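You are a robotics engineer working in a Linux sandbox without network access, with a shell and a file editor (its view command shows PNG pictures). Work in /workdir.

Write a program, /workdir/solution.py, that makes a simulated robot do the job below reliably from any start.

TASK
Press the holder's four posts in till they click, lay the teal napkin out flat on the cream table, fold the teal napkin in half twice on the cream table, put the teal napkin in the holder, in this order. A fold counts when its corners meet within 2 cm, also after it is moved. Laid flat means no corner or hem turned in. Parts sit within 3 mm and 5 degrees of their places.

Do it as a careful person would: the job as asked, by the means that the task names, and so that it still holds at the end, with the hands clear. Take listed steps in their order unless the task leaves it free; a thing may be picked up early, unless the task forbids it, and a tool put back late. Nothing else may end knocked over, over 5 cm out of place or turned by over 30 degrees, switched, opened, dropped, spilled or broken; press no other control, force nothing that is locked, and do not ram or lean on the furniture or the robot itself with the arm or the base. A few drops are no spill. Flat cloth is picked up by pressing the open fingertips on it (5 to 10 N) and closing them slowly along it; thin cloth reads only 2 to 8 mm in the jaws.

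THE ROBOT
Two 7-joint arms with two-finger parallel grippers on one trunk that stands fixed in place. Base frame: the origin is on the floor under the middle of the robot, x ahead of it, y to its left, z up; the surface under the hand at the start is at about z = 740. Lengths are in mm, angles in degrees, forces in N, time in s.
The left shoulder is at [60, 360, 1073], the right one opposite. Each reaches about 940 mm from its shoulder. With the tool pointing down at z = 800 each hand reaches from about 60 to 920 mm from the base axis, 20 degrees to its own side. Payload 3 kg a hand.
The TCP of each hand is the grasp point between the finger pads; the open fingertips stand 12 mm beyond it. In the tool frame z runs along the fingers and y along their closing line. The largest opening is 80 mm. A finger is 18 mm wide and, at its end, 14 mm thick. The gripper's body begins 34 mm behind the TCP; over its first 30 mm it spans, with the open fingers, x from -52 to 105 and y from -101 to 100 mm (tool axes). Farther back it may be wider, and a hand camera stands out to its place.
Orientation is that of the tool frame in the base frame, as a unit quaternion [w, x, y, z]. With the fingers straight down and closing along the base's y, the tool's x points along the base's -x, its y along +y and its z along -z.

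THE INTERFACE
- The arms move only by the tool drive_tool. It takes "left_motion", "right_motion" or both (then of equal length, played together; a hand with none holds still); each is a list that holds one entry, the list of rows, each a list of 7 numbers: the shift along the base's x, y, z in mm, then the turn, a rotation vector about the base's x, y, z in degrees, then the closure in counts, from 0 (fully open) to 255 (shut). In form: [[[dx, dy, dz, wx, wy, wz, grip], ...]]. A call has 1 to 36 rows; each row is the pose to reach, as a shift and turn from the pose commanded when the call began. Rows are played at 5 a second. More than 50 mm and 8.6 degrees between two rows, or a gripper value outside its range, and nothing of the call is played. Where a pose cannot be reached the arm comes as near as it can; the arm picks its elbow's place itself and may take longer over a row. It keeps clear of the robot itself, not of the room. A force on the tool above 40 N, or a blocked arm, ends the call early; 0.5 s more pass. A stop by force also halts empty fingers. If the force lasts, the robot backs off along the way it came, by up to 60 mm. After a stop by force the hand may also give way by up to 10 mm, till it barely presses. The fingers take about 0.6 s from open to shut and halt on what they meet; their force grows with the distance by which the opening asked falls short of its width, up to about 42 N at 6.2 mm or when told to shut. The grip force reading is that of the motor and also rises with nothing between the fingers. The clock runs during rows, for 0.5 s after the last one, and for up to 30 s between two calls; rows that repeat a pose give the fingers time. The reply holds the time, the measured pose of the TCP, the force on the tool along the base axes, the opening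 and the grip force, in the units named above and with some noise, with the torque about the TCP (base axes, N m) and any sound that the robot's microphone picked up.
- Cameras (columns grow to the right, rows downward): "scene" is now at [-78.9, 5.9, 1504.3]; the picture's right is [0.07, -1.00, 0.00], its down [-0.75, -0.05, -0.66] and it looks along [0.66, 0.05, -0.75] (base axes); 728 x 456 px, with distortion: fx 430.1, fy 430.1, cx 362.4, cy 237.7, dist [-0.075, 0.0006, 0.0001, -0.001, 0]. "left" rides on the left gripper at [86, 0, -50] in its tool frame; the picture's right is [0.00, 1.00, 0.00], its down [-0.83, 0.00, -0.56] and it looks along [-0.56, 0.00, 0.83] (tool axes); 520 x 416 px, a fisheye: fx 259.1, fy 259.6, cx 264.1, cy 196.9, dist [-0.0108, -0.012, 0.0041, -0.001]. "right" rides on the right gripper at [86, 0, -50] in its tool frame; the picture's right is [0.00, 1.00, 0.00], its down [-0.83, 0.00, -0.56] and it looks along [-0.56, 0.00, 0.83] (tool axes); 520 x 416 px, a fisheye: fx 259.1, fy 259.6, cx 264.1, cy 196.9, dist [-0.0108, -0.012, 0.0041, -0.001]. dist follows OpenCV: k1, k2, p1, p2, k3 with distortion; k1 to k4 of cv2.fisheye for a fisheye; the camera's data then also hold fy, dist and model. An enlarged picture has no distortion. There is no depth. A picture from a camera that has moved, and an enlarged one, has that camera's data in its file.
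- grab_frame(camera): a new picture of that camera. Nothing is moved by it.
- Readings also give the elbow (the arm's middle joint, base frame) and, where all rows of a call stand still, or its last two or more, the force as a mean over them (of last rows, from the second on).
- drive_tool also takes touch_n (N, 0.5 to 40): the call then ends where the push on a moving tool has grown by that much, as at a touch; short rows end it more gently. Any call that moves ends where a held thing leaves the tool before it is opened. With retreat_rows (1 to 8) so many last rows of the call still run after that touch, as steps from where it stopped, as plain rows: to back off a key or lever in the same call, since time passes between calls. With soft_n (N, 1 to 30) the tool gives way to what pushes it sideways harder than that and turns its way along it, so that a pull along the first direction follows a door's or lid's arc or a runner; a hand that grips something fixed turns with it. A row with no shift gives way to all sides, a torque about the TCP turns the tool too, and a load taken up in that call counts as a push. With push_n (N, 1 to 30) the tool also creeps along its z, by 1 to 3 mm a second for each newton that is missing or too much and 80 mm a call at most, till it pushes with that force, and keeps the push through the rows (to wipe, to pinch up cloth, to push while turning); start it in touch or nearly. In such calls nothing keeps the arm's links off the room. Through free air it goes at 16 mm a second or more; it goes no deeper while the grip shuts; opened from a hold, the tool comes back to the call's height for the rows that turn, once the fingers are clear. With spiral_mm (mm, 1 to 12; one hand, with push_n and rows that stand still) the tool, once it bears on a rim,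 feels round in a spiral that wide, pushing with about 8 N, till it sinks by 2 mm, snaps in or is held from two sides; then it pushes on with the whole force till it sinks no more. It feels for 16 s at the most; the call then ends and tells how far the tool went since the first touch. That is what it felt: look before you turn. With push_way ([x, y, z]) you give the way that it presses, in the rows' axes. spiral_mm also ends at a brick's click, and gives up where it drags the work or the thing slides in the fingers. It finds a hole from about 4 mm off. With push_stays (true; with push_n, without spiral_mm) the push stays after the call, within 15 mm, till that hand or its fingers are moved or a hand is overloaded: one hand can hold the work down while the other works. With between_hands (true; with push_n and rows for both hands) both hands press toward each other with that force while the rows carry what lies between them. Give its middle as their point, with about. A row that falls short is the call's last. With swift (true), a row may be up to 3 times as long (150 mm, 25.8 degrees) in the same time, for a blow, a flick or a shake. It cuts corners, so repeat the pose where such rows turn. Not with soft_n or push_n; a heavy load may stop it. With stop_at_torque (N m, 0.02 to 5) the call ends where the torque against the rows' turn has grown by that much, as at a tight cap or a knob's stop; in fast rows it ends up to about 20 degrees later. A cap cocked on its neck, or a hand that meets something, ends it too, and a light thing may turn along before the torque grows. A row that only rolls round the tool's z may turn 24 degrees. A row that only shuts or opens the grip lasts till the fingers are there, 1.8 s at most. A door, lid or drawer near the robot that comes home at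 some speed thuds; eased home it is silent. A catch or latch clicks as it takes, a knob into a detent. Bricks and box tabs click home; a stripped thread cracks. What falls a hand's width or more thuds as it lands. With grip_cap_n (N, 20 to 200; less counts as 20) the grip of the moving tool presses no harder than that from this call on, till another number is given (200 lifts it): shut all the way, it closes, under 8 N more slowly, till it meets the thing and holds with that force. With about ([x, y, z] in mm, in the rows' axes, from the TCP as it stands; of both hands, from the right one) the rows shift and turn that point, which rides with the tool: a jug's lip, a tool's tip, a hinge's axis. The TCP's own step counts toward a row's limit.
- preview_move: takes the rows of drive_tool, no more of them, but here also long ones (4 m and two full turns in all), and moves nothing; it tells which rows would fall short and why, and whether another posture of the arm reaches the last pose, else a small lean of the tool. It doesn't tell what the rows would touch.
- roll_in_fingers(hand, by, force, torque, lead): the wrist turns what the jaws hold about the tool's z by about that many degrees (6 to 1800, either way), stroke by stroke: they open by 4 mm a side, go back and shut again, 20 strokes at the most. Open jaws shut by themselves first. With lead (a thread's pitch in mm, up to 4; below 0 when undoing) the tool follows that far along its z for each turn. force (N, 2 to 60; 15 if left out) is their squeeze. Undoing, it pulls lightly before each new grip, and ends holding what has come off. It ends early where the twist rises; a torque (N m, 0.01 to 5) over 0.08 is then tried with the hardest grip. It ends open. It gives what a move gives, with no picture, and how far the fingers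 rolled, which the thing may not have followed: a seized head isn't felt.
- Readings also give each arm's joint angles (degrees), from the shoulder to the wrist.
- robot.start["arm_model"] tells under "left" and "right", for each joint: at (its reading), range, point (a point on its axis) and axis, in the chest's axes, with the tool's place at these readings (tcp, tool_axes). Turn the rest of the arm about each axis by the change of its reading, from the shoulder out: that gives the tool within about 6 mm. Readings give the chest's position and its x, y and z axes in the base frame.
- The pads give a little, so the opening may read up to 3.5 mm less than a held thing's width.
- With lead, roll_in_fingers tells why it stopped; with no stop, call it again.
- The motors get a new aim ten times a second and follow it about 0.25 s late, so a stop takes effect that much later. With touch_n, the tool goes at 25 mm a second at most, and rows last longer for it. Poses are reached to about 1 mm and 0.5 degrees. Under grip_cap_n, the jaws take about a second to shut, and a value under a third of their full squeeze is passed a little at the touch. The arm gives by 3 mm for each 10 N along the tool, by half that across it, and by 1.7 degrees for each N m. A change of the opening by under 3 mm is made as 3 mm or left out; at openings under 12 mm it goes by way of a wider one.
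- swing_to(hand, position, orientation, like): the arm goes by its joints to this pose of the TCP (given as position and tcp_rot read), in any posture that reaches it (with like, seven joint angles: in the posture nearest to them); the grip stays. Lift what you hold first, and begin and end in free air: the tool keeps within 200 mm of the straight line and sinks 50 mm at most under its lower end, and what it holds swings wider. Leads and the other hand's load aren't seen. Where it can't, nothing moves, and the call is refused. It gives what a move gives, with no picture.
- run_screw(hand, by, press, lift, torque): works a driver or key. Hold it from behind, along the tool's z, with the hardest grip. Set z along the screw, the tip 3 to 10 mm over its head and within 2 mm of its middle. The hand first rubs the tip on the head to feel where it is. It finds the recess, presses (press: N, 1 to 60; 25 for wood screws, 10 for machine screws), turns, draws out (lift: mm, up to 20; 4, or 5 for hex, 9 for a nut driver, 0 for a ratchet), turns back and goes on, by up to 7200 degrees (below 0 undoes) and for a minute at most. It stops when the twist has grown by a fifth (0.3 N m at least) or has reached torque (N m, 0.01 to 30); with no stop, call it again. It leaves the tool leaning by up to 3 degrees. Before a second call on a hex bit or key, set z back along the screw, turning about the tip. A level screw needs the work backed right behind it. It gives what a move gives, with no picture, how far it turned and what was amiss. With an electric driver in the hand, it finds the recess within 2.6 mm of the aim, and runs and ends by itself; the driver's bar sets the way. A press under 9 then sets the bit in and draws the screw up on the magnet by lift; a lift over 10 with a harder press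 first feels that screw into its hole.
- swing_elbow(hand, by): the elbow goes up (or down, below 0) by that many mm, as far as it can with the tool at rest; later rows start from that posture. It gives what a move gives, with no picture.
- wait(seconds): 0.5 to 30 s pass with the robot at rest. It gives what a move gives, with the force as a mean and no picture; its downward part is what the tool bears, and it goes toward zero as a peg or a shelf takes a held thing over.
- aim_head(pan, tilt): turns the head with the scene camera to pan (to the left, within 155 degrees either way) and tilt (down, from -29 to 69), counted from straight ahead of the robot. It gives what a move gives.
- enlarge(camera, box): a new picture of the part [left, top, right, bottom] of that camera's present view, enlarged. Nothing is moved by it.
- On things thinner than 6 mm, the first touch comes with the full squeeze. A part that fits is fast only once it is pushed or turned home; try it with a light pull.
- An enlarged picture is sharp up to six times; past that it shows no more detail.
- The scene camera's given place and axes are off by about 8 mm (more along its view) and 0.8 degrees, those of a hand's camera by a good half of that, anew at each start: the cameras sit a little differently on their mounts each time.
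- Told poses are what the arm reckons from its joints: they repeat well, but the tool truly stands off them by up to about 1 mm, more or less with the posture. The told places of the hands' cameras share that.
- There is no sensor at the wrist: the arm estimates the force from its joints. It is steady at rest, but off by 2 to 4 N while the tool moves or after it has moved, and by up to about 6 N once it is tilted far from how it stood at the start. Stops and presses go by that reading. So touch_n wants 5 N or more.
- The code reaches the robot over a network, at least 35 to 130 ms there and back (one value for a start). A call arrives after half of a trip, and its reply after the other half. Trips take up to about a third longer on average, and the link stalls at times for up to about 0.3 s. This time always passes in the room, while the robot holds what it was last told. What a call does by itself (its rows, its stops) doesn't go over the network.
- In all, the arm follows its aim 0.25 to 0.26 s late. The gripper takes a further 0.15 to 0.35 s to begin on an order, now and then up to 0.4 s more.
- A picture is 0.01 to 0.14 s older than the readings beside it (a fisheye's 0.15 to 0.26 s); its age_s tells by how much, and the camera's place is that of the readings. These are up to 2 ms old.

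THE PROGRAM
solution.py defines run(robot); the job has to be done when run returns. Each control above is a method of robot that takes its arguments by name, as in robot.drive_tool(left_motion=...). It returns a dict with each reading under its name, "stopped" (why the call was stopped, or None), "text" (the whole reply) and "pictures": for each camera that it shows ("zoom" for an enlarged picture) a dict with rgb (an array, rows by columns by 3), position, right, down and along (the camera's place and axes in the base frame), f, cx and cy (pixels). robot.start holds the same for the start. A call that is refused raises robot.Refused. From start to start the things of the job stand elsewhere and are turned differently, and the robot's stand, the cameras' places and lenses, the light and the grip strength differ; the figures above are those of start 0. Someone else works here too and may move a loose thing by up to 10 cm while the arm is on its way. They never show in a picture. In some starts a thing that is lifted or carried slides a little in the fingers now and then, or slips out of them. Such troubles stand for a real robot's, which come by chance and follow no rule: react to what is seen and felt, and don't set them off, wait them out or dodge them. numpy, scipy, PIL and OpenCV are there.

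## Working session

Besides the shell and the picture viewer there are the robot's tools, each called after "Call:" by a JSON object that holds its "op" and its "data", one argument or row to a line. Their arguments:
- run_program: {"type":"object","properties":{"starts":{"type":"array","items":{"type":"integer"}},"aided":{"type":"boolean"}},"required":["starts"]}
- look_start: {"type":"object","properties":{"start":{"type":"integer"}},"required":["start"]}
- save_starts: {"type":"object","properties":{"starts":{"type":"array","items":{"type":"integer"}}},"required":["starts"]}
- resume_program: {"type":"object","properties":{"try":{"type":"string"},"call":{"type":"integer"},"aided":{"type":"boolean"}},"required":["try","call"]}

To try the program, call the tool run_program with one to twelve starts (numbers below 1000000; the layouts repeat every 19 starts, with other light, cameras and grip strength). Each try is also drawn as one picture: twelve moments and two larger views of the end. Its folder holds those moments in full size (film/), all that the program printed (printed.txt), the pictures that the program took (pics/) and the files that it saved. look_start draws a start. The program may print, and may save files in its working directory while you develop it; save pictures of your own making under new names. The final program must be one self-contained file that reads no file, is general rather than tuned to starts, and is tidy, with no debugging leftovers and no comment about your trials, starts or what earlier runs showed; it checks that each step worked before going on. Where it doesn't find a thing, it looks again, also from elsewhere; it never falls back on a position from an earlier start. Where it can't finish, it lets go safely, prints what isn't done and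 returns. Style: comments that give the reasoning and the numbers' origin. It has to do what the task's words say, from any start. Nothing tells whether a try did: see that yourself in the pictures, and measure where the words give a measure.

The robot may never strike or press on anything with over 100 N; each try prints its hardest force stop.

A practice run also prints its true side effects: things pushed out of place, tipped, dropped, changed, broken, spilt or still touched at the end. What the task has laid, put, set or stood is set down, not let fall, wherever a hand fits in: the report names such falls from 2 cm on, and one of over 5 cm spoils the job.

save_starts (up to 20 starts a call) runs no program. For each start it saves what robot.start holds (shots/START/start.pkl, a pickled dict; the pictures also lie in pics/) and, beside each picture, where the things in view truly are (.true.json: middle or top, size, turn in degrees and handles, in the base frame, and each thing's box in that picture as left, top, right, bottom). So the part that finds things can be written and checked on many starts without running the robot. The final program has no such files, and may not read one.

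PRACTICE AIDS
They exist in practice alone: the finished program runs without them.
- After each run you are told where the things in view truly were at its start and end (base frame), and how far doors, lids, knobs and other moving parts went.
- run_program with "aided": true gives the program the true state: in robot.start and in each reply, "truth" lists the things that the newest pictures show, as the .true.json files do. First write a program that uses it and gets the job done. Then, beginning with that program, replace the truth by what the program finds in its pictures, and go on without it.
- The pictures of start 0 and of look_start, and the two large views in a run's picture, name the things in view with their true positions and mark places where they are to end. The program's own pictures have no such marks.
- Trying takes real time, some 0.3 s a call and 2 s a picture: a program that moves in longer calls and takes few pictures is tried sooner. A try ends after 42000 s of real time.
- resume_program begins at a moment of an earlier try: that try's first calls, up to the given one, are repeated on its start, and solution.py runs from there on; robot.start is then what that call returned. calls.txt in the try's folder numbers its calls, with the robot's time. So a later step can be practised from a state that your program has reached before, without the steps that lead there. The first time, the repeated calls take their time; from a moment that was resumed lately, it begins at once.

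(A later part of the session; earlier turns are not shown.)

```bash
cd /workdir; cat src/g_napkin.py
```

```text
# ---- Steps 2 to 4: the napkin ----

WIDEST_HOLD = 340.0     # two corners of a hem are held about 310 apart
EDGE_LOOP = 50.0        # how much of the folded napkin is in the jaws when they hold its edge
SLANT = -60.0           # the way in which the first fold is laid; both arms still reach round it
TEAL_AREA = (NAPKIN - LINE) ** 2
POINTED = 28.5          # between the bluntness of an open corner and that of one turned in
NEAT, PASSABLE, ASKEW = 12.0, 17.0, 50.0
NEAREST_X = 310.0       # the hands fold up no closer to the trunk
# By what the napkin is held: how far it then trails, how deep it hangs, and (way to go, height) at the end of laying it.
LAYS = {"tip": (450.0, 420.0, ((55, 32), (22, 9), (0, 8))), "tips": (350.0, 320.0, ((55, 32), (22, 9), (0, 8))),
        "hem": (370.0, 355.0, ((70, 50), (0, 30)))}


class Napkin:
    """Lays the napkin flat, folds it twice and puts it in the holder."""

    def __init__(self, room):
        self.room, self.rig, self.hands = room, room.rig, Hands(room)
        self.near = room.table[0] - TABLE_SIZE[0] / 2
        self.laid = None    # where the hands last let go, and the way they were going
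        self.tried = []     # (hand, place) of the pinches made so far
        self.chance = np.random.default_rng(0)

    @property
    def spot(self):
        """Where the napkin is folded: at 655 mm both wrists are well bent, if the far wall leaves room."""
        x = min(655.0, self.room.table[0] + 35)
        return np.array([x, max(x - 575, self.room.table[1] + 32)])     # the holder needs the room on its right

    def clear_lane(self):
        """Slides the holder to the table's right edge; the work is done between it and the block."""
        room = self.room
        room.slide_holder(np.array([750.0, room.table[1] - TABLE_SIZE[1] / 2 + 142,
                                    90 * round(room.holder[2] / 90)]), 15.0, 8.0)
        room.refind_block()
        right = placed(rectangle(HOLDER_SIDE, HOLDER_SIDE), room.holder)[:, 1].max()
        left = placed(rectangle(*BLOCK_SIZE), room.block)[:, 1].min()
        room.lane = min(right + 280, max((right + left) / 2, left - 225))
        log("lane", round(self.room.lane), "near", round(self.near), "between", round(right), round(left)); dump_state(room)  # DEV

    def see(self, tag="", level=TABLE_Z + 2):
        """The napkin's outline from the head, which turns if it has to search."""
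        room = self.room
        room.park()
        for aim in HEAD_AIMS:
            view, cream = room.look_from(aim), room.cream["scene"]
            rough = Outline(view, cream, room.table, level)
            if rough.found:
                low, high = rough.points.min(0) - 60, rough.points.max(0) + 60
                view = self.rig.enlarge(view, [(x, y, level) for x in (low[0], high[0]) for y in (low[1], high[1])])
                outline = Outline(view, cream, room.table, level)
                if outline.found:
                    keep(room, tag, view); log("SEE", tag, outline.box.round(), round(outline.length), round(outline.width), "fill", round(outline.fill, 3), "cell", round(outline.least_cell, 2), "area", round(outline.area / 1000), "C", sum(t.true for t in outline.tips), told(self.rig), "t", round(self.rig.now["time_s"]))  # DEV
                    return outline
        raise Trouble("the napkin is not to be seen")

    def sight(self, outline, pinches, poses):
        """Hovers and returns each hand's (view, shift of the cloth from the outline); None if that fails."""
        if not self.hands.hover(pinches, poses):
            log("  hover failed", self.hands.poses())  # DEV
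            return None
        sights = {}
        for hand, pinch in pinches.items():
            view = self.room.look(hand)
            shift, agreement = outline.shift_to(view, self.room.cream[hand], pinch.place)
            keep(self.room, "hover", view, hand); log("  shift", hand, shift, round(agreement, 2))  # DEV
            if agreement < 0.3:     # it has been moved; flat cloth in its place scores 0.8 and more, a heap 0.5
                return None
            sights[hand] = view, shift
        return sights

    def lay_way(self, hold, end, angle, grip, way):
        """The ways that lift the cloth and that lay it down behind the hands, which stop at `end`.

        Where the reach allows, the hem first touches on a slope of 1 in 3, so it trails and cannot tuck
        under; from then on the hands go ahead faster than they sink, which draws the cloth straight.
        """
        ahead, (length, hang, last) = way * heading(angle), LAYS[grip]
        for lead in (140, 110, 80, 55, 30, 10, -15):
            start = end - (length + lead) * ahead
            if start[0] > NEAREST_X and hold.poses(start, TOUCH_Z + hang + 35, angle):
                break
        marks = ((length + lead, hang + 5), (length - 25, hang - 55)) + last
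        return (hold.lift_way(start, TOUCH_Z + hang + 35, angle),
                [hold.poses(end - back * ahead, TOUCH_Z + z, angle) for back, z in marks])

    # -- laying it flat --

    def open_corner(self, place, out):
        """Brushes out the corner near that place; returns where it is, and whether it then ends in a point."""
        room, found = self.room, None
        for brushed in (False, True):
            stroke = self.hands.stroke(place, out)
            if stroke is None:
                break
            hand, way = stroke
            room.park([OTHER[hand]])
            room.travel(hand, way[0].at_height(TRAVEL_Z), rest=1)
            view = room.look(hand)
            found = find_tip(view, room.cream[hand], place, out)
            keep(room, "corner", view, hand); log("  corner", hand, place.astype(int), found and (found[0].astype(int), found[1]), corner_truth(self.rig, view, place))  # DEV
            if found is None:
                break
            way, place = [pose.moved(at(found[0] - place, 0)) for pose in way], found[0]
            if not brushed and all(room.clear(hand, pose, 0.0) for pose in way):
                room.travel(hand, way[0].at_height(TRAVEL_Z))
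                self.hands.brush(hand, way)
        return place, found is not None and found[1] < POINTED

    def trailed(self, place):
        """How far behind the hands a place lay when they last let go."""
        return 0.0 if self.laid is None else (self.laid[0] - place) @ self.laid[1]

    def lay_flat(self):
        """Takes the napkin up and lays it down till it lies flat, and returns its outline."""
        tucks, by_hem = 0, False
        for _ in range(20):
            outline = self.see("s0")
            if outline.area > 0.72 * TEAL_AREA and outline.fill > 0.83:
                # Corners that were held by their tips may have turned under; a brush would set that crease.
                every = by_hem or outline.least_cell > 0.78 and outline.area > 0.96 * TEAL_AREA
                corners = [self.open_corner(tip.place, out) for tip, out in sorted(outline.corners(), key=lambda c: c[1][1])
                           if tip.opening < 135 and (every or self.trailed(tip.place) > 190)]
                blunt = [place for place, pointed in corners if not pointed]
                outline = self.see("s0b")
                # A hem turned in leaves its cells under 0.7; ridges left by the fingers take them to 0.72 at worst.
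                if (len(corners) == 4 and not blunt and outline.least_cell > 0.7 and outline.fill > 0.935
                        and outline.area > 0.955 * TEAL_AREA):
                    log('FLAT')  # DEV
                    return outline
                for tip in outline.tips:
                    tip.blunt = any(dist(tip.place, place) < 45 for place in blunt)
                tucks += outline.area > 0.85 * TEAL_AREA and any(self.trailed(place) > 190 for place in blunt)
                log(" blunt", [b.astype(int) for b in blunt], "tucks", tucks)  # DEV
            for _, grip, pinches, angle, way in self.moves(outline):
                by_hem = grip == "hem"
                # A corner that stays turned in after hanging free is creased under; face down, it can be brushed open.
                flip = tucks >= (1 if by_hem else 3)
                if self.spread(outline, grip, pinches, angle, -way if flip else way):
                    log(" flipped" * flip)  # DEV
                    tucks, by_hem = (0, False) if flip else (tucks, by_hem)
                    break
            else:
                raise Trouble("no part of the napkin can be reached")
        raise Trouble("the napkin would not lie flat")

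    def tip_worth(self, tip):
        """How likely a tip is one of the napkin's corners; they hang lowest, so they trail when it is laid down."""
        if tip.blunt:
            return 0.0
        return ((3.0 if tip.true else np.interp(tip.opening, (60, 100, 140), (1.6, 1.0, 0.2)))
                + np.interp(self.trailed(tip.place), (70, 220), (0, 2)))

    def pair_worth(self, outline, a, b):
        """How likely two tips are the ends of one hem; from those the napkin hangs flat."""
        span, line = dist(a.place, b.place), unit(b.place - a.place)
        worth = self.tip_worth(a) + self.tip_worth(b) + np.interp(span, (150, 340, 390, 430), (0, 1.5, 1.5, -3))
        # Between opposite corners the outline is much longer than a hem.
        worth += np.interp(abs(wrap(a.along - b.along, outline.girth)), (400, 480), (0, -5))
        # A true corner's hems run off at 135 degrees to its way out.
        return worth + sum(np.interp(tip.out @ way, (-0.96, -0.86, -0.5, -0.2), (-2, 1.5, 1.5, 0))
                           for tip, way in ((a, line), (b, -line)) if tip.true)

    def tip_pinch(self, tip):
        """A blunt tip may be a corner that is turned in; the pinch keeps behind that, or it would set the crease."""
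        depth = 48 if tip.blunt else 28 if tip.true else np.interp(tip.opening, (100, 115), (28, 48))
        return Pinch(tip.place - depth * tip.out, angle_of(tip.out) + 90, slack=60)

    def moves(self, outline):
        """(worth, grip, pinches, angle, way) of the ways to take the napkin up and lay it down more open.

        An edge is drawn the way it faces, so the cloth doesn't turn over in the fingers.
        """
        moves = []
        for left, right in itertools.permutations(outline.tips, 2):
            span, angle = dist(left.place, right.place), wrap(angle_of(left.place - right.place) - 90)
            pinches = {"left": self.tip_pinch(left), "right": self.tip_pinch(right)}
            # The arms need more room when one hand is behind the other, and most with the right one ahead.
            if dist(*(pinch.place for pinch in pinches.values())) < np.interp(angle, (-60, -30, 35, 60), (260, 165, 165, 210)):
                continue
            if -60 < angle < 100:
                worth = self.pair_worth(outline, left, right) - abs(angle) / 50
                way = 1 if ((left.place + right.place) / 2 - outline.middle) @ heading(angle) > 0 else -1
                moves.append((worth, "tips", pinches, 0, way))
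                if (300 < span < 385 and outline.area > 0.63 * TEAL_AREA
                        and all(tip.opening < 122 and not tip.blunt for tip in (left, right))):
                    rakes = {hand: hem_pinch(tip.place, -way * heading(angle), -SIDE[hand] * heading(angle + 90))
                             for hand, tip in zip(HANDS, (left, right))}
                    moves.append((worth + 3, "hem", rakes, 0, way))
        for tip, hand, angle in itertools.product(outline.tips, HANDS, (-45, -35, -15)):
            moves.append((self.tip_worth(tip) - 1 - abs(angle + 35) / 70, "tip", {hand: self.tip_pinch(tip)}, angle, 1))

        def rank(move):     # a pinch that has left the cloth where it was is not worth making again and again
            repeats = sum(hand in move[2] and dist(place, move[2][hand].place) < 12 for hand, place in self.tried)
            return repeats - move[0] - 0.6 * self.chance.random()

        return sorted(moves, key=rank)

    def spread(self, outline, grip, pinches, angle, way):
        """Takes the napkin up by those pinches, draws it taut and lays it down; False if no way is found."""
        hands = self.hands
        # Either way, a flat napkin's near hem then lies where the left hand can lift it high.
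        end = np.array([max(815, self.near + 400) if way > 0 else 450, self.room.lane + 200 * heading(angle)[1]])

        def route(hold):
            lift = self.lay_way(hold, end, angle, grip, way)[0]
            hold.gap = hold.gap and max(hold.gap, 290.0 if grip == "hem" else WIDEST_HOLD)
            return lift + self.lay_way(hold, end, angle, grip, way)[1]

        poses = hands.plan(pinches, route)
        if poses is None:
            return False
        log(" move", grip, way, {h: p.place.astype(int) for h, p in pinches.items()})  # DEV
        self.tried += [(hand, pinch.place) for hand, pinch in pinches.items()]
        sights = self.sight(outline, pinches, poses)
        if sights is None:
            return True
        poses = shifted(poses, {hand: shift for hand, (_, shift) in sights.items()})
        hands.pinch(poses)
        for hand, pose in poses.items():
            deeper = pose.moved(at(12 * unit(outline.middle - pose.p[:2]), 0))
            if not hands.holds(hand) and self.room.clear(hand, deeper, 56.0):
                hands.pinch({hand: deeper}, 56.0)
        if all(map(hands.holds, poses)):
            if hands.carry(route(Hold(hands.poses()))[:5], 200):
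                hands.draw_taut(WIDEST_HOLD, 8.0)
            log("  hang", round(Hold(hands.poses()).gap), [self.rig.width(h) for h in poses], told(self.rig))  # DEV
            self.laid = end, way * heading(angle)
            if hands.carry(self.lay_way(Hold(hands.poses()), end, angle, grip, way)[1], 150) and grip == "hem":
                hands.iron_out()
                return True
        hands.let_go()
        return True

    # -- folding --

    def take_edge(self, outline, facing, length, pinch_at, route):
        """Takes up the edge that faces about that way by its ends, if a route then leads on; True if both hands hold."""
        hands, (out, reach) = self.hands, outline.side(facing)
        along = {hand: SIDE[hand] * np.sign(out[0]) * left_of(-out) for hand in HANDS}
        corners = {hand: outline.box[:2] + reach * out - length / 2 * along[hand] for hand in HANDS}
        pinches = {hand: pinch_at(corners[hand], -out, along[hand]) for hand in HANDS}
        poses = hands.plan(pinches, route)
        sights = poses and self.sight(outline, pinches, poses)
        if not sights:
            log("  no edge", poses, {h: hands.stances(h, p) for h, p in pinches.items()})  # DEV
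            return False
        shifts = {}
        for hand, (view, shift) in sights.items():
            found = find_corner(view, self.room.cream[hand], corners[hand] + shift, -out, along[hand], 26.0)
            shifts[hand] = shift if found is None else found[0] - corners[hand]
            log("  end", hand, shift, found and found[0] - corners[hand], found and near_truth(self.rig, found[0], -out, along[hand]))  # DEV
        poses = shifted(poses, shifts)
        held = hands.pinch(poses)
        probe(hands, "held")  # DEV
        for hand in HANDS:
            if held and pinches[hand].step:     # a layer that was missed still lies where the edge was
                patch = level_grid(corners[hand] + shifts[hand], -out, along[hand], (4, 20), (8, 34))
                left_behind = teal_in(self.room.look(hand), self.room.cream[hand], patch).mean()
                log("  left behind", hand, round(left_behind, 2))  # DEV
                held = left_behind < 0.3
        if not held:
            hands.shift(-18 * UP, speed=40)
            hands.let_go()
        return held

    def arc(self, hold, hem, ahead, foot):
        """The last quarter of a fold, up to 30 mm over the lower half, which lies `ahead` of its hem.

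        The fingertips end `foot` short of that hem, and keep inside the circle that would draw the cloth taut.
        """
        marks = [[NAPKIN / 2, 4] + (NAPKIN / 2 - foot - slack) * heading(turn)
                 for turn, slack in ((102, 26), (119, 26), (135, 22), (151, 12), (164, 10))] + [(foot + 1, 30)]
        return [hold.poses(hem + s * ahead, TOUCH_Z + z, wrap(angle_of(ahead), 180)) for s, z in marks]

    def fold_over(self, way, hem, ahead, foot, spans):
        """Goes that way and on along the arc; True if the hands still hold at its end.

        The hands' cameras see where the lower half's corners have come to lie, and the arc is set by that.
        They are to end {hand: span} to each side of the middle between the hands.
        """
        hands, hold = self.hands, Hold(self.hands.poses())
        for part, speed in ((slice(0, 3), 140), (slice(3, 4), 100)):
            if not hands.carry(way + self.arc(hold, hem, ahead, foot)[part], speed, rest=2):
                return False
            way, line, middles = [], np.sign(ahead[0]) * left_of(ahead), {}
            for hand in HANDS:
                view, out = self.room.look(hand), SIDE[hand] * line
                found = find_corner(view, self.room.cream[hand], hem + spans[hand] * out, ahead, -out, 50.0)
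                keep(self.room, "arc", view, hand); log("  lying", hand, found and ((found[0] - spans[hand] * out - hem) @ np.array([ahead, line]).T, near_truth(self.rig, found[0], ahead, -out)))  # DEV
                if found is not None:
                    middles[hand] = found[0] - spans[hand] * out
            if len(middles) == 2:
                # The ends are a span apart along the line, so what they differ by square to it is the hem's turn.
                ahead = unit(ahead - line * ((middles["left"] - middles["right"]) @ ahead) / sum(spans.values()))
            hem = np.mean(list(middles.values()), 0) if middles else hem
        return hands.carry(self.arc(hold, hem, ahead, foot)[4:], 70)

    def fold_first(self, outline):
        """Lifts the napkin by its near hem, lays its lower half down aslant, and comes back over that.

        Aslant, because the hands can't stand behind each other as close as the second fold would need.
        """
        hands, ahead, foot = self.hands, heading(SLANT), HEM_INSET + 3
        hem, hang = self.spot - NAPKIN / 4 * ahead, NAPKIN - HEM_INSET
        # The lower hem is drawn along the table for 100 mm before more of the cloth comes down, so it trails.
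        # More than half is laid down; rolling that back keeps the upper half taut.
        marks = ((-50, hang - 28), (25, hang - 72), (NAPKIN / 2 + 38, hang - NAPKIN / 2 - 58))

        def lead(hold):
            return next((s for s in (-140, -120, -100) if hold.poses(hem + s * ahead, TOUCH_Z + hang + 35, SLANT)), -80)

        def run_up(hold):
            return [hold.poses(hem + s * ahead, TOUCH_Z + z, SLANT) for s, z in ((lead(hold), hang + 8), *marks)]

        def lift(hold):
            return hold.lift_way(hem + lead(hold) * ahead, TOUCH_Z + hang + 35, SLANT)

        def route(hold):    # the cameras have to be on the side of the lower hem
            return max(map(abs, hold.yaws.values())) < 45 and lift(hold) + run_up(hold) + self.arc(hold, hem, ahead, foot)

        if self.take_edge(outline, 180, NAPKIN, hem_pinch, route):
            if hands.carry(lift(Hold(hands.poses())), 180):
                hands.draw_taut(Hold(hands.poses()).gap + 40, 3.0)
                probe(hands, "hang")  # DEV
                if self.fold_over(run_up(Hold(hands.poses())), hem, ahead, foot, dict.fromkeys(HANDS, NAPKIN / 2)):
                    return hands.iron_out()
            hands.let_go()

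    def fold_second(self, outline):
        """Draws the strip nearer by its near end, till the hands reach its far end, and lays the one on the other."""
        hands, ahead, foot = self.hands, outline.side(180)[0], EDGE_JAWS[2] - 6
        hem = outline.box[:2] - NAPKIN / 2 * ahead
        hem += max(0.0, dist(hem, SHOULDER["right"][:2]) - 760) * ahead

        def lift(hold):     # a strip held 185 mm up sags so that its end trails 245 mm behind
            return [hold.poses(hem + s * ahead, TOUCH_Z + z, wrap(angle_of(ahead), 180)) for s, z in ((245, 185), (228, 112))]

        if self.take_edge(outline, 180, NAPKIN / 2, functools.partial(edge_pinch, layers=2),
                          lambda hold: lift(hold) + self.arc(hold, hem, ahead, foot)):
            hold = Hold(hands.poses())
            hands.carry(lift(hold), 70)
            probe(hands, "drawn")  # DEV
            if self.fold_over([], hem, ahead, foot, {hand: hold.gap / 2 + EDGE_INSET[hand] for hand in HANDS}):
                hands.shift(-16 * UP, speed=40)
                hands.press(3.0, HANDS)
                probe(hands, "down")  # DEV
            hands.let_go(1)

    def strip_misfit(self, outline):
        """About how far the corners are from meeting: each half sticks out by half of it."""
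        return max(abs(outline.length - 367), 2 * abs(outline.width - 187), 400 * (0.955 - outline.fill))

    def square_misfit(self, outline):
        return max(2 * abs(outline.length - 190), 2 * abs(outline.width - 183), 400 * (0.955 - outline.fill))

    # -- into the holder --

    def fetch_holder(self, outline):
        """Slides the holder to where both hands reach it, just to the right of the folded napkin."""
        room = self.room
        room.slide_holder(np.array([580.0, outline.points[:, 1].min() - 155, 90 * round(room.holder[2] / 90)]), 10.0, 10.0)

    def load(self, outline):
        """Takes the folded napkin by its far edge, where the corners are, and lays it down between the posts."""
        hands, holder = self.hands, self.room.holder
        angle, hang = wrap(holder[2], 90), NAPKIN / 2 - EDGE_LOOP
        # The crease passes 15 mm over the posts; at the end the hands' bodies are just over them.
        marks = ((-95, hang + 70), (-100, hang + 8), (-60, hang - 15), (-10, 75), (30, 36), (NAPKIN / 4 - EDGE_LOOP, 22))

        def route(hold):
            lay = [hold.poses(holder[:2] + s * heading(angle), HOLDER_Z + TIP + z, angle) for s, z in marks]
            high = HOLDER_Z + TIP + marks[0][1]
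            over = hold.lift_way(holder[:2] + marks[0][0] * heading(angle), high, angle)
            return [poses and {h: pose.at_height(high) for h, pose in poses.items()} for poses in over] + lay[1:]

        if self.take_edge(outline, SLANT + 90, NAPKIN / 2, functools.partial(edge_pinch, layers=4), route):
            way = route(Hold(hands.poses()))
            if hands.carry(way[:5], 130, rest=4):
                probe(hands, "hang")  # DEV
                hands.carry(way[5:], 70)
            probe(hands, "down")  # DEV
            hands.let_go()

    def is_loaded(self, outline):
        own = own_places(outline.points, self.room.holder)
        return np.abs(own).max() < 125 and outline.length < 205 and outline.width > 145 and outline.fill > 0.88

    def halve(self, outline, fold, misfit):
        """Makes a fold and checks it; returns the folded napkin's outline, or None if it has come out wrong."""
        area = outline.area
        for _ in range(3):
            fold(outline)
            probe(self.hands, "after")  # DEV
            outline = self.see(fold.__name__)
            if outline.area < 0.92 * area:     # else it has not been got hold of
                break
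        log(" misfit", round(misfit(outline)))  # DEV
        return outline if misfit(outline) < PASSABLE else None

    def put_in_holder(self, outline):
        """True once the folded napkin is seen to lie between the posts."""
        for _ in range(3):
            self.fetch_holder(outline)
            outline = self.see("fetched")
            if self.square_misfit(outline) > ASKEW:
                break
            self.load(outline)
            probe(self.hands, "after")  # DEV
            outline = self.see("loaded", HOLDER_Z + 6)
            if self.is_loaded(outline):
                return True
        return False

    def run(self):
        """Where a step has failed its check, it all begins again with laying the napkin flat."""
        for _ in range(5):
            self.clear_lane()
            outline = self.halve(self.lay_flat(), self.fold_first, self.strip_misfit)
            outline = outline and self.halve(outline, self.fold_second, self.square_misfit)
            if outline and self.put_in_holder(outline):
                return
        raise Trouble("the napkin is not folded and in the holder")
```

```bash
cd /workdir; cat src/c_room.py src/h_main.py src/zdev.py src/build.py
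```

```text
# ---- The work place ----

PARK = {"left": Pose([430.0, 380.0, 1250.0]), "right": Pose([430.0, -330.0, 1250.0])}  # out of the head's view
PARK_JOINTS = (0, -33, 0, 124, 0, 89, 0)
HEAD_AIMS = ((8, 44), (20, 52), (-8, 52), (8, 36))     # the first takes in the whole table
TRAVEL_Z = 890.0    # a carried post's foot then clears the other posts and the crumpled napkin (about 830)
POST_JAWS = 32.0    # leaves 9 mm a side round a post
HOLDER_GRIP_Z = 792.0   # the TCP at a seated post: the hand's body is then 13 mm over the others
# The hand's body with its camera, and the wrist above it (tool axes), from the robot's description.
HAND_BODY = np.array([[x, y, z] for x, y in ((-40, -101), (-52, 0), (-40, 101), (40, 101), (110, 25), (110, -25), (40, -101))
                      for z in (-34, -100)] + [[-55, 0, -200], [55, 0, -200], [0, 55, -200], [0, -55, -200]], float)
HAND_BOXES = [((-40, -101, -100), (40, 101, -34)), ((-52, -30, -100), (110, 30, -34))]    # the same as two boxes


class Room:
    """What is known of the table and the rigid things on it, and safe ways round them."""

    def __init__(self, robot):
        self.rig = Rig(robot)
        self.cream = {}
        self.table = self.holder = self.block = None
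        self.seated = set()     # the holder's holes that have their posts
        self.in_block = []      # the block's seats that may hold a post
        self.lane = 0.0         # the y along which the napkin is worked
        self.home = None        # where the holder stood before it was slid anywhere

    # -- moving --

    def wall_gap(self, pose):
        """How far the hand stays inside the table's edges at the walls, and 5 mm off the counter on its right."""
        own = own_places(pose.p + HAND_BODY @ pose.rot.T, self.table)
        return min(*(np.array(TABLE_SIZE) / 2 - own.max(0)), TABLE_SIZE[1] / 2 + COUNTER_GAP - 5 + own[:, 1].min())

    def leeway(self, pose, jaws):
        """How far hand and fingers stay from the standing posts and from the holder's and the block's rims.

        These all rise from the table, so where a pose is clear, the way straight down to it is clear too.
        """
        posts = [*placed(HOLES, self.holder)[list(self.seated)], *placed(SEATS, self.block)[list(set(self.in_block))]]
        balls = [(*post, z, BALL_RADIUS) for post in posts
                 for z in np.linspace(HOLDER_Z, POST_FOOT_Z + POST_LENGTH - BALL_RADIUS, 7)]
        # The rims count from 4 mm under their tops, so that fingers may stand on those.
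        boxes = placed(rectangle(HOLDER_SIDE, HOLDER_SIDE), self.holder), placed(rectangle(*BLOCK_SIZE), self.block)
        rims = np.vstack([np.linspace(box, np.roll(box, 1, 0), 30).reshape(-1, 2) for box in boxes])
        balls = np.vstack(balls + [np.c_[rims, np.tile([HOLDER_Z - 4, 0.0], (len(rims), 1))]])
        own = (balls[:, :3] - pose.p) @ pose.rot
        span = np.array([FINGER[0] / 2, jaws / 2 + FINGER[1] + 1])
        return min(np.min(np.linalg.norm(own - np.clip(own, low, high), axis=1) - balls[:, 3])
                   for low, high in HAND_BOXES + [(at(-span, -34), at(span, TIP))])

    def clear(self, hand, pose, jaws):
        """Whether a hand may stand there: within reach, its body off walls and table, and 3 mm off the rigid things."""
        return (reaches(hand, pose) and self.wall_gap(pose) > 0 and min(pose.p[2] + HAND_BODY @ pose.rot[2]) > TABLE_Z + 12
                and (pose.p[2] > TRAVEL_Z or self.leeway(pose, jaws) > 3))

    def pose_at(self, hand, p, prefer=None, turns=range(-180, 181, 5), tilts=(0,), spare=0.0):
        """A pose at p that reach and walls allow, turned and tilted as little as may be; or None."""
        prefer = bearing(hand, p) if prefer is None else prefer
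        for tilt in tilts:
            poses = [tilted(p, prefer + turn, tilt) for turn in turns]
            poses = [pose for pose in poses if reaches(hand, pose, spare) and self.wall_gap(pose) > -10]
            if poses:
                return min(poses, key=lambda pose: abs(pose.yaw - prefer) - 4 * min(self.wall_gap(pose), 10))
        return None

    def travel(self, hand, goal, height=TRAVEL_Z, **options):
        """Up, across and down to a pose. False if the hand was stopped or fell short."""
        start = self.rig.pose(hand)
        way = [goal]
        if goal.p[2] < height:
            way.insert(0, goal.at_height(height))
        if start.p[2] < height - 3:
            way.insert(0, start.at_height(height))
        if dist(start.p[:2], goal.p[:2]) < 25 and abs(start.yaw - goal.yaw) < 10:
            way = [goal]
        reply = self.rig.follow({hand: way}, **options)
        self.mind_elbow(hand)
        return not reply["stopped"] and dist(self.rig.pose(hand).p, goal.p) < 8

    def mind_elbow(self, hand):
        """Untwists the left arm when its elbow, some 70 mm thick, strays toward the wall."""
        if hand == "left" and self.rig.now["left_elbow"][1] > self.table[1] + TABLE_SIZE[1] / 2 - 115:
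            pose, joints = self.rig.pose(hand), list(self.rig.now["left_joint angles"])
            joints[0], joints[2] = -bearing(hand, pose.p), 0.0
            self.rig.swing(hand, pose, joints)

    def park(self, hands=HANDS):
        """Takes the hands out of the head's view; by the joints, which also resets the elbows."""
        away = {h: self.rig.pose(h) for h in hands if dist(self.rig.pose(h).p, PARK[h].p) > 10}
        # Such a swing may sink by 50 mm.
        low = {h: pose.at_height(TRAVEL_Z + 55) for h, pose in away.items() if pose.p[2] < TRAVEL_Z + 50}
        if low:
            self.rig.go(low)
        for hand in away:
            self.rig.swing(hand, PARK[hand], PARK_JOINTS)

    def settle(self, hand, goal):
        """Takes out the millimetre or two by which a long move ends off its goal."""
        for _ in range(3):
            if dist(self.rig.pose(hand).p, goal.p) > 0.5:
                self.rig.go({hand: goal}, rest=1)

    # -- looking --

    def look_from(self, aim):
        """The head's view with that pan and tilt."""
        if dist(self.rig.now["head pan, tilt"], aim) > 1:
            self.rig.note(self.rig.robot.aim_head(pan=aim[0], tilt=aim[1]))
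        return self.look("scene")

    def look_closely(self, outline):
        """An enlarged view from the head of that outline on the table."""
        return self.rig.enlarge(self.look("scene"), [at(p, TABLE_Z) for p in outline])

    def look(self, camera):
        view = self.rig.look(camera)
        if camera not in self.cream:
            # Before the table is found: the part ahead of the robot that any table it works at covers.
            area = (placed(rectangle(450, 750), (675, 75, 0)) if self.table is None
                    else placed(rectangle(*TABLE_SIZE), self.table))
            self.cream[camera] = cream_of(view, area)
        return view

    def find_things(self):
        """Table, holder and block from the head's camera, turning the head if one is missing."""
        for aim in HEAD_AIMS:
            view, cream = self.look_from(aim), self.cream["scene"]
            table = find_table(view, cream)
            holder = None if table is None else find_holder(view, cream, table)
            block = None if holder is None else find_block(view, cream, table, holder)
            if block is not None:
                self.table, self.holder, self.block = table, holder, block
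                return view
        raise Trouble("the table, the holder or the posts' block was not found")

    def survey(self):
        """Finds the things, and the cameras' mount errors from the holder's holes seen from several sides."""
        self.park()
        scene = self.find_things()
        sightings = []

        def sight(camera, view):
            holder = find_holder(view, self.cream[camera], self.table)
            if holder is not None:
                holder[2] = self.holder[2] + wrap(holder[2] - self.holder[2], 90)
                if dist(holder[:2], self.holder[:2]) < 60:
                    sightings.extend((camera, view.picture, k, view.project(at(place, HOLDER_Z)))
                                     for k, place in holes_in(view, holder).items())

        sight("scene", self.rig.enlarge(scene, [at(p, HOLDER_Z) for p in placed(rectangle(400, 400), self.holder)]))
        for hand in HANDS:
            away = heading(bearing(hand, self.holder))
            short = max(0.0, dist(self.holder[:2], SHOULDER[hand][:2]) - 720)
            spot = self.holder[:2] - away * short
            spot[1] = max(spot[1], self.table[1] - TABLE_SIZE[1] / 2 + 150)
            for turn, z in ((40, 950), (-35, 1000), (-115, 1000)):
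                self.travel(hand, Pose(at(spot, z), angle_of(away) + turn * SIDE[hand], away * min(short / 8, 15)), rest=1)
                sight(hand, self.look(hand))
            self.park([hand])
        if min(sum(s[0] == camera for s in sightings) for camera in self.rig.mount) < 3:
            return False
        mounts, holder = fit_mounts(sightings, self.holder)
        self.rig.mount.update(mounts)
        self.find_things()
        if dist(holder[:2], self.holder[:2]) < 8:
            self.holder = holder
        return True

    def refind_holder(self):
        """The holder's pose anew from the head, with its holes keeping their numbers."""
        self.park()
        for aim, loaded in itertools.product(HEAD_AIMS, (False, True)):
            holder = find_holder(self.look_from(aim), self.cream["scene"], self.table, loaded)
            if holder is not None:
                self.holder = np.r_[holder[:2], self.holder[2] + wrap(holder[2] - self.holder[2], 90)]
                return
        raise Trouble("the holder is no longer to be seen")

    def refind_block(self):
        """The block's pose anew from the head, unless the closer look before still agrees with that."""
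        self.park()
        block = find_block(self.look_from(HEAD_AIMS[0]), self.cream["scene"], self.table, self.holder)
        if block is not None and dist(block[:2], self.block[:2]) > 18:
            self.block = np.r_[block[:2], self.block[2] + wrap(block[2] - self.block[2], 180)]

    def grip_post(self, hand, pose, foot_z):
        """Shuts the jaws on the upright post near that pose, after a last look; False if it isn't there."""
        self.travel(hand, pose.at_height(foot_z + POST_LENGTH + 47), opening=POST_JAWS, rest=1)
        place, score = find_upright_post(self.look(hand), self.cream[hand], pose.p, foot_z, 16.0)
        if score < POST_SEEN:
            return False
        pose = Pose(at(place, pose.p[2]), pose.yaw, pose.lean)
        above = pose.at_height(foot_z + POST_LENGTH + TIP + 6)
        self.rig.go({hand: above})
        self.settle(hand, above)
        self.rig.go({hand: pose}, touch_n=8)
        if self.rig.pose(hand).p[2] < above.p[2] - 15:     # past the post's top, so it is between the fingers
            self.settle(hand, pose)
            self.rig.set_jaws([hand], 0.0, rows=2)
        log("  grip", hand, pose, "w", self.rig.width(hand), "t", self.rig.now["time_s"])  # DEV
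        if not self.holds_post(hand):
            self.let_go_post(hand)
        return self.holds_post(hand)

    def holds_post(self, hand):
        return abs(self.rig.width(hand) - 2 * POST_RADIUS) < 3.0

    def let_go_post(self, hand):
        self.rig.set_jaws([hand], POST_JAWS, rows=3)
        self.rig.go({hand: self.rig.pose(hand).at_height(TRAVEL_Z)}, speed=150)

    def slide_holder(self, goal, near=10.0, square=5.0):
        """Slides the holder by a seated post to within `near` mm and `square` degrees of a pose."""
        for _ in range(6 if len(self.seated) > 1 else 2):     # by one post it can hardly be turned
            self.refind_holder()
            self.home = self.holder if self.home is None else self.home
            log("  slide: holder", self.holder, "goal", goal, devtruth(self.rig, "napkin holder"), "t", self.rig.now["time_s"])  # DEV
            if dist(self.holder[:2], goal[:2]) < near and abs(self.holder[2] - goal[2]) < square:
                return True
            move = next(filter(None, (self.holder_move(hand, self.holder + part * (goal - self.holder))
                                      for part in (1.0, 0.5) for hand in HANDS[::-1])), None)
            if move is None:
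                return False
            hand, start, end = move
            if self.grip_post(hand, start, POST_FOOT_Z):
                self.rig.go({hand: end}, speed=60)
                log("    slid", start, end, self.rig.force(hand), self.rig.now[hand + "_ft_torque"])  # DEV
                self.let_go_post(hand)
        return False

    def holder_move(self, hand, goal):
        """(hand, pose at a post, pose at that post's goal), or None.

        A round post turns in the jaws under about 0.25 N m, so the one is taken about which the
        table's friction has the least moment: in line with the shift, or off it to suit the turn.
        """
        shift, turn = goal[:2] - self.holder[:2], goal[2] - self.holder[2]
        spin = 103.0 ** 2 * math.radians(turn)      # friction acts 103 mm from such a square's middle on average

        def moment(k):
            arms = [placed(HOLES[k], pose) - pose[:2] for pose in (self.holder, goal)]
            return max(abs(spin - left_of(arm) @ shift) for arm in arms)

        for k in sorted(self.seated, key=moment):
            here, there = (at(placed(HOLES[k], pose), HOLDER_GRIP_Z) for pose in (self.holder, goal))
            for swing in sorted(range(-100, 101, 10), key=abs):
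                yaw = bearing(hand, here) + swing - turn / 2
                ends = Pose(here, yaw), Pose(there, yaw + turn)
                if all(reaches(hand, pose, 5.0) and self.wall_gap(pose) > 5 for pose in ends):
                    return (hand, *ends)
        return None

    def sight_block(self):
        """Takes the block's exact pose from close by, True if it could; if it has been moved, the head finds it again."""
        for _ in range(3):
            spot = at(self.block, 915.0)
            spot[1] = min(spot[1], self.table[1] + TABLE_SIZE[1] / 2 - 115)
            spot[:2] = within_reach("left", spot, 750.0)
            along = wrap(self.block[2], 180)
            pose = self.pose_at("left", spot, along, tilts=(0, -15))
            if pose is not None and self.travel("left", pose, rest=1):
                view, cream = self.look("left"), self.cream["left"]
                rough = find_block(view, cream, self.table, self.holder)
                if rough is not None:
                    rough[2] = self.block[2] + wrap(rough[2] - self.block[2], 180)
                    exact = refine_block(view, cream, rough)
                    near = dist(rough[:2], self.block[:2]) < 40
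                    self.block = rough if exact is None else exact
                    if exact is not None and near:
                        return True
                    continue
            self.refind_block()
        return False

    def level_at(self, p):
        """The height of what lies under a place: the holder's top or the table's."""
        outline = placed(rectangle(HOLDER_SIDE, HOLDER_SIDE), self.holder).astype(np.float32)
        return HOLDER_Z if cv2.pointPolygonTest(outline, (float(p[0]), float(p[1])), False) > 0 else TABLE_Z

    def bare_table(self):
        """A chart, and its cells of table that bear neither the block nor the napkin."""
        chart, view = Chart(self.table, np.array([360.0, 510.0]), 5.0), self.look("scene")
        teal = view.sample(chart.grid(TABLE_Z + 1), tints(view, self.cream["scene"]))[..., 0] < -0.15
        return chart, (chart.mask(placed(rectangle(*TABLE_SIZE), self.table)) & ~(teal & seen(view, chart.grid(TABLE_Z)))
                       & ~chart.mask(placed(rectangle(*BLOCK_SIZE), self.block)))

    def open_spot(self, radius):
        """A place that both hands reach, with bare table for up to that radius round it."""
        chart, bare = self.bare_table()
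        bare &= ~chart.mask(placed(rectangle(HOLDER_SIDE, HOLDER_SIDE), self.holder))
        space, places = ndimage.distance_transform_edt(bare) * chart.step, chart.grid(0)[..., :2]
        for hand in HANDS:
            span = np.linalg.norm(places - SHOULDER[hand][:2], axis=-1)
            space[(span > 740) | (span < 430)] = 0
        score = np.minimum(space, radius) - 0.02 * np.linalg.norm(places - self.holder[:2], axis=-1)
        return places[np.unravel_index(score.argmax(), score.shape)]


def within_reach(hand, p, radius):
    """The level place nearest to p that lies within that radius of the hand's shoulder."""
    out = np.asarray(p[:2]) - SHOULDER[hand][:2]
    return SHOULDER[hand][:2] + unit(out) * min(np.linalg.norm(out), radius)
# ---- The job ----

def run(robot):
    room = Room(robot)
    left_to_do = ["posts pressed in", "napkin laid flat, folded twice and put in the holder"]
    try:
        if not (room.survey() or room.survey()):
            raise Trouble("the holder's holes could not be made out")
        Posts(room).run()
        left_to_do.pop(0)
        log("posts done", room.rig.now["time_s"])  # DEV
        Napkin(room).run()
        left_to_do.pop(0)
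    except Trouble as trouble:
        print(f"Not done: {'; '.join(left_to_do)} ({trouble}).")
    if room.home is not None:
        room.slide_holder(room.home)
    room.park()
    Napkin(room).see("end", HOLDER_Z + 6)  # DEV
SAVED=[]
def nap(rig):
    t=rig.now.get('truth') or []; t=t['things'] if isinstance(t,dict) else t
    return next((x for x in t if x['name']=='teal napkin'),None)
def corners(rig):
    n=nap(rig); return None if n is None else np.array(n['own_corners'])
def keep(room,tag,v,camera='scene'):
    SAVED.append(dict(tag=tag,camera=camera,picture=v.picture,mount=room.rig.mount[camera],cream=room.cream[camera],truth=nap(room.rig),table=room.table,holder=room.holder,block=room.block))
    pickle.dump(SAVED,open('seen.pkl','wb'))
def dump_state(room):
    pickle.dump(dict(mount=room.rig.mount,cream=room.cream,table=room.table,holder=room.holder,block=room.block,home=room.home,lane=room.lane,seated=room.seated),open('state.pkl','wb'))
def restore(room):
    import base64
    s=pickle.loads(base64.b64decode(STATE)); room.rig.mount.update(s.pop('mount')); room.__dict__.update(s); dump_state(room)
def told(rig):
    n=nap(rig)
    if n is None: return ''
    C=np.array(n['own_corners']); d=lambda i,j: round(dist(C[i],C[j]))
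    return f"| open {n['lies_open']} top {n['top_z']:.0f} hems {d(0,1)} {d(1,2)} {d(2,3)} {d(3,0)} diag {d(0,2)} {d(1,3)} z {C[:,2].astype(int)}"
def centring(rig,poses,ahead,offset):
    C=corners(rig)
    if C is None: return ''
    C=C[:,:2]; s=C@ahead; lo,hi=C[s<s.mean()],C[s>=s.mean()]; a=left_of(ahead); out=[]
    for h,p in poses.items():
        f=lambda S: np.interp(p.p[:2]@a,*zip(*sorted((c@a,c@ahead) for c in S))) if np.ptp(S@a)>100 else (S@ahead).mean()
        out.append(round(float(p.p[:2]@ahead-(f(lo)+f(hi))/2),1))
    return out,'border ok' if (C[0]-C.mean(0))@offset>0 else 'BORDER WRONG'
HOLDERS=np.array([[604, -82], [653, -169], [452, -187], [489, -148], [570, -197], [602, -277], [557, -118], [490, -12], [662, -166], [627, -216], [660, -147], [669, -214], [530, -87], [694, -195], [519, -75], [468, -175], [546, -122], [789, -148], [729, -228]])
def K(room): return int(np.argmin(np.linalg.norm(HOLDERS-room.home[:2],axis=1)))
def corner_truth(rig,view,place):
    C=corners(rig)
    if C is None: return ''
    k=int(np.argmin(np.linalg.norm(C[:,:2]-place,axis=1))); out=unit(C[k,:2]-C[:,:2].mean(0))
    return f"c{k} out {(C[k,:2]-place)@out:.0f} z {C[k,2]-740:.0f}"
def near_truth(rig,place,ahead,across):
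    C=corners(rig)
    if C is None: return ''
    return [(k,round((c[:2]-place)@ahead),round((c[:2]-place)@across)) for k,c in enumerate(C) if dist(c[:2],place)<45 and c[2]<770]
def probe(H,tag):
    rig=H.rig
    if 'truth' not in rig.now: return
    for h in H.pinches: keep(H.room,tag,rig.look(h),h)
    C=corners(rig)
    if C is None: return
    hold=Hold(H.poses()); F=np.array([at(heading(hold.angle),0),at(heading(hold.angle+90),0),UP]); h=next(iter(H.pinches))
    log('  @'+tag,round(hold.gap),[rig.width(h) for h in H.pinches],[(F@(c-rig.pose(h).p)).round().astype(int).tolist() for c in C])
import sys,glob,re
# usage: build.py main_file [final]
parts=sorted(glob.glob('/workdir/src/[a-y]_*.py'))+[f'/workdir/src/{sys.argv[1]}']
final='final' in sys.argv
if not final: parts.insert(-1,'/workdir/src/zdev.py')
out=[]
for p in parts:
    t=open(p).read()
    if final:
        t=re.sub(r'(?ms)^[ ]*# DEV<\n.*?^[ ]*# DEV>\n','',t)
        t=''.join(l for l in t.splitlines(True) if '# DEV' not in l)
    out.append(t.strip('\n')+'\n')
st=[a[6:] for a in sys.argv if a.startswith('state=')]
if st:
    import base64; out.append('STATE=%r\n'%base64.b64encode(open(f'/workdir/runs/{st[0]}/state.pkl','rb').read()))
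src='\n\n'.join(out)
src=re.sub(r'\n{4,}','\n\n\n',src)
compile(src,'solution.py','exec')
open('/workdir/solution.py','w').write(src)
print(len(src.splitlines()),'lines')
```

```bash
cd /workdir; cat src/e_shape.py; cat /tmp/ed.py; cat /tmp/off.py; cat src/z40.py
```

```text
# ---- Making out the napkin ----

NAPKIN = 372.0      # its side; pale lines part it into four by four cells
CELL = 84.0         # the teal of a cell
LINE = 9.0          # the pale line on two sides of each cell; so two hems have a pale border and two have none


class Tip:
    """A point of the outline: its place, the way out from it, its opening angle, and how far round it lies."""

    def __init__(self, place, out, opening, along):
        self.place, self.out, self.opening, self.along = place, out, opening, along
        self.true = False   # whether it is one of the napkin's own corners
        self.blunt = False  # whether a close look has shown it to be turned in
    def __repr__(self): return f"{'C' if self.true else 't'}{self.place.astype(int)}"  # DEV


def teal_in(view, cream, grid):
    """Which points of a grid the view shows as teal: over about half of the napkin's own tint."""
    tint = view.sample(grid, tints(view, cream))[..., 0] * seen(view, grid)
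    return tint < (min(-0.15, 0.45 * np.median(tint[tint < -0.15])) if np.any(tint < -0.15) else -0.15)


class Outline:
    """The napkin as one view shows it, taken to lie at one height."""

    def __init__(self, view, cream, table, level=TABLE_Z + 2):
        chart = self.chart = Chart(table, np.array([360.0, 510.0]), 1.5)
        self.view, self.cream, self.level = view, cream, level
        self.teal = teal_in(view, cream, chart.grid(level)) & chart.mask(placed(rectangle(*TABLE_SIZE), table))
        # Closing by 14 mm bridges the pale lines.
        size = 2 * round(7 / chart.step) + 1
        whole = cv2.morphologyEx(self.teal.astype(np.uint8), cv2.MORPH_CLOSE,
                                 cv2.getStructuringElement(cv2.MORPH_ELLIPSE, (size, size)))
        contours = cv2.findContours(whole, cv2.RETR_EXTERNAL, cv2.CHAIN_APPROX_NONE)[0]
        contour = max(contours, key=cv2.contourArea, default=np.zeros((1, 1, 2), np.int32))
        self.area = cv2.contourArea(contour) * chart.step ** 2
        self.found = self.area > CELL ** 2
        if self.found:
            points = ndimage.gaussian_filter1d(chart.places(contour[:, 0]), 1.0, axis=0, mode="wrap")
            way = np.r_[0, np.cumsum(np.linalg.norm(np.roll(points, -1, 0) - points, axis=1))]
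            marks = np.arange(0, way[-1], 2.0)
            self.points = np.transpose([np.interp(marks, way[:-1], column, period=way[-1]) for column in points.T])
            self.mask, self.girth = chart.mask(self.points), way[-1]
            self.middle = chart.places(np.argwhere(self.mask).mean(0)[::-1])
            self.tips = self.find_tips()
            self.mark_corners()
            middle, sides, angle = cv2.minAreaRect(self.points.astype(np.float32))
            self.box = np.array([*middle, wrap(angle + 90 * (sides[0] < sides[1]), 180)])    # along its length
            self.length, self.width = max(sides), min(sides)
            self.fill = self.area / np.prod(sides)

    def find_tips(self):
        """The outline's points, judged over 40 mm to each side."""
        back, ahead = np.roll(self.points, 20, 0) - self.points, np.roll(self.points, -20, 0) - self.points
        back, ahead = (v / np.linalg.norm(v, axis=1, keepdims=True) for v in (back, ahead))
        turn = np.degrees(np.arctan2(ahead[:, 0] * back[:, 1] - ahead[:, 1] * back[:, 0], np.sum(ahead * back, 1)))
        opening = (turn * np.sign(cv2.contourArea(self.points.astype(np.float32), True))) % 360
        sharp = (opening == ndimage.minimum_filter1d(opening, 25, mode="wrap")) & (opening < 150)
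        return [Tip(self.points[i], unit(-back[i] - ahead[i]), opening[i], 2.0 * i) for i in np.flatnonzero(sharp)]

    def mark_corners(self):
        """A true corner is the tip of a whole cell; a fold cuts its cells short."""
        labels, count = ndimage.label(ndimage.binary_erosion(self.teal & self.mask))
        # The sixteenth largest patch as a share of a cell; the erosion takes 0.07 off it.
        self.least_cell = np.sort(np.r_[np.zeros(16), np.bincount(labels.ravel())[1:]])[-16] * (self.chart.step / CELL) ** 2
        for label in range(1, count + 1):
            cell = self.chart.places(np.argwhere(labels == label)[:, ::-1]).astype(np.float32)
            if not 0.55 < len(cell) * (self.chart.step / CELL) ** 2 < 1.25:
                continue
            box = cv2.minAreaRect(cell)
            fill = len(cell) * self.chart.step ** 2 / np.prod(box[1])
            if fill < 0.72 or min(box[1]) < 0.7 * CELL or max(box[1]) > 1.2 * CELL:
                continue
            for tip in self.tips:
                for vertex in cv2.boxPoints(box):
                    out = unit(vertex - box[0])
                    if dist(vertex, tip.place) < 17 and tip.opening < 120 and out @ tip.out > 0.9:
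                        tip.true, tip.out = True, out

    def corners(self):
        """The tips that lie outermost along the four diagonals of its box, each with that diagonal."""
        ways = [heading(self.box[2] + turn) for turn in (45, 135, 225, 315)]
        return [(max(self.tips, key=lambda tip: tip.place @ out), out) for out in ways]

    def depth(self, place):
        """How far inside the outline a place lies."""
        return cv2.pointPolygonTest(self.points.astype(np.float32), (float(place[0]), float(place[1])), True)

    def side(self, angle):
        """The way out from the box's side that faces nearest to that angle, and how far out that side lies."""
        turn = 90 * round((angle - self.box[2]) / 90)
        return heading(self.box[2] + turn), (self.width if turn % 180 else self.length) / 2

    def bordered_way(self, along):
        """Of a direction and its opposite, the one whose hem has the pale border: darker and bluer than the table."""
        image = tints(self.view, self.cream, 0.5)
        own = (self.points - self.box[:2]) @ np.array([along, left_of(along)]).T

        def paleness(sign):
            hem = self.points[(sign * own[:, 0] > np.max(sign * own[:, 0]) - 25)
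                              & (np.abs(own[:, 1]) < np.abs(own[:, 1]).max() - 30)]
            lines = hem[:, None] + sign * np.array([3, 5, 7, 15, 18, 21])[:, None] * along
            t = self.view.sample(np.dstack([lines, np.full(lines.shape[:2], self.level)]), image)
            return np.median(np.sum((t[:, :3] - t[:, 3:])[..., [0, 2]], axis=(1, 2)))

        log("  border", round(paleness(1) / 3, 2), round(paleness(-1) / 3, 2))  # DEV
        return min((1, -1), key=paleness) * along

    def shift_to(self, view, cream, place):
        """How far a closer view puts the cloth round that place from here, and how well the two then agree."""
        patch, wide = Chart(place, 90.0, 1.5), Chart(place, 111.0, 1.5)
        grid = patch.grid(self.level)
        close = (teal_in(view, cream, grid) - 0.5) * seen(view, grid)
        cells = self.chart.cells(wide.grid(0)).astype(np.float32)
        own = cv2.remap(self.teal.astype(np.float32), cells[..., 0], cells[..., 1], cv2.INTER_LINEAR) - 0.5
        _, best, _, cell = cv2.minMaxLoc(cv2.matchTemplate(own, close.astype(np.float32), cv2.TM_CCORR))
        return patch.origin - wide.places(cell), best / max(np.sum(close ** 2), 1.0)


def cloth_in(view, cream, grid):
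    """Which points of a grid, in steps of 0.5 mm, show the napkin with its pale border."""
    teal = teal_in(view, cream, grid)
    tint, gap = view.sample(grid, tints(view, cream))[..., 0], ndimage.distance_transform_edt(~teal) * 0.5
    table = ((gap > 14) & (gap < 26) & seen(view, grid)).astype(np.float32)
    # The border is bluer than the table beside it by 0.06 and more; in a shadow both are redder.
    beside = cv2.GaussianBlur(tint * table, (0, 0), 24) / np.maximum(cv2.GaussianBlur(table, (0, 0), 24), 1e-3)
    return ndimage.binary_opening(teal | (tint < beside - 0.04) & (gap < 12) & seen(view, grid), iterations=3)


def level_grid(origin, ahead, across, rows, columns):
    """Points on a lying cloth, in steps of 0.5 mm over those two ranges."""
    grid = origin + np.arange(*rows, 0.5)[:, None, None] * ahead + np.arange(*columns, 0.5)[:, None] * across
    return np.dstack([grid, np.full(grid.shape[:2], TABLE_Z + 2)])


def find_tip(view, cream, place, out):
    """The cloth's outermost point near a place, and its width 6 mm behind that; or None.

    An open corner is 14 to 27 mm wide there, one that is turned in 30 and more.
    """
    grid = level_grid(place, out, left_of(out), (-70, 70), (-70, 70))
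    cloth = cloth_in(view, cream, grid)
    end = max(np.flatnonzero(cloth.sum(1) > 2), default=0)
    if not 12 <= end < len(cloth) - 1:
        return None
    return grid[end - 6][cloth[end - 6]].mean(0)[:2] + 3 * out, cloth[end - 12].sum() * 0.5


def find_corner(view, cream, guess, ahead, across, reach, length=110.0):
    """Where a hem meets a side within `reach` of a guess, and the way that hem runs; or None.

    The cloth lies `ahead` of the hem and `across` from the side. So much of the hem's length is used.
    """
    grid = level_grid(guess, ahead, across, (-reach - 25, reach + 70), (-reach - 25, reach + length))
    cloth, visible = cloth_in(view, cream, grid), seen(view, grid)

    def edge(cloth, visible, lines):
        """(line, first point with cloth) for those lines on which bare table is seen before it."""
        lines = lines[lines < len(cloth)]
        first = cloth[lines].argmax(1)
        return np.c_[lines, first][(first > 20) & visible[lines, first - 20]]

    hem = edge(cloth.T, visible.T, int(2 * (2 * reach + 25)) + np.arange(0, 120, 4))
    if len(hem) < 8:
        return None
    side = edge(cloth, visible, int(np.median(hem[:, 1])) + np.arange(24, 100, 4))
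    if len(side) < 8:
        return None
    column = np.median(side[:, 1])
    hem = edge(cloth.T, visible.T, int(column) + np.arange(20, int(2 * length), 4))
    if len(hem) < 20:
        return None
    slope = stats.theilslopes(hem[:, 1], hem[:, 0])[0]
    row = np.median(hem[:, 1] - slope * (hem[:, 0] - column))
    column += slope * (np.median(side[:, 0]) - row)
    return grid[0, 0, :2] + (row * ahead + column * across) / 2, unit(across + slope * ahead)
def sub(path, old, new, cnt=1):
    t=open(path).read()
    assert t.count(old)>=1, (path, old[:60])
    open(path,'w').write(t.replace(old,new) if cnt==0 else t.replace(old,new,cnt))
def between(path, a, b, new):
    t=open(path).read(); i=t.index(a); j=t.index(b,i) if b else len(t)
    open(path,'w').write(t[:i]+new+t[j:])
A,B,C,D,E_,F,G=['/workdir/src/%s.py'%n for n in('a_core','b_vision','c_room','d_posts','e_shape','f_cloth','g_napkin')]
import sys,pickle,numpy as np
sys.path.insert(0,'/workdir/src')
from dev import load_mod
m=load_mod()
def room_for(run):
    s=pickle.load(open(f'/workdir/runs/{run}/state.pkl','rb'))
    r=m.Room.__new__(m.Room); r.__dict__.update(s); r.in_block=[]
    class R:
        def pose(self,h): return m.PARK[h]
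        def can_follow(self,w): return True
    r.rig=R(); return r
def run(robot):
    room=Room(robot); restore(room); room.in_block=[1,2,3]; n=Napkin(room); o=n.see('s0')
    if o.width>230:
        n.fold_first(o); probe(n.hands,'after'); o=n.see('f1'); log('misfit',n.strip_misfit(o))
    for k in range(3):
        if o.width<230 and o.length>300: n.fold_second(o); probe(n.hands,'after'); o=n.see('f2'); log('misfit',n.square_misfit(o))
    if o.length<240: n.put_in_holder(o)
```

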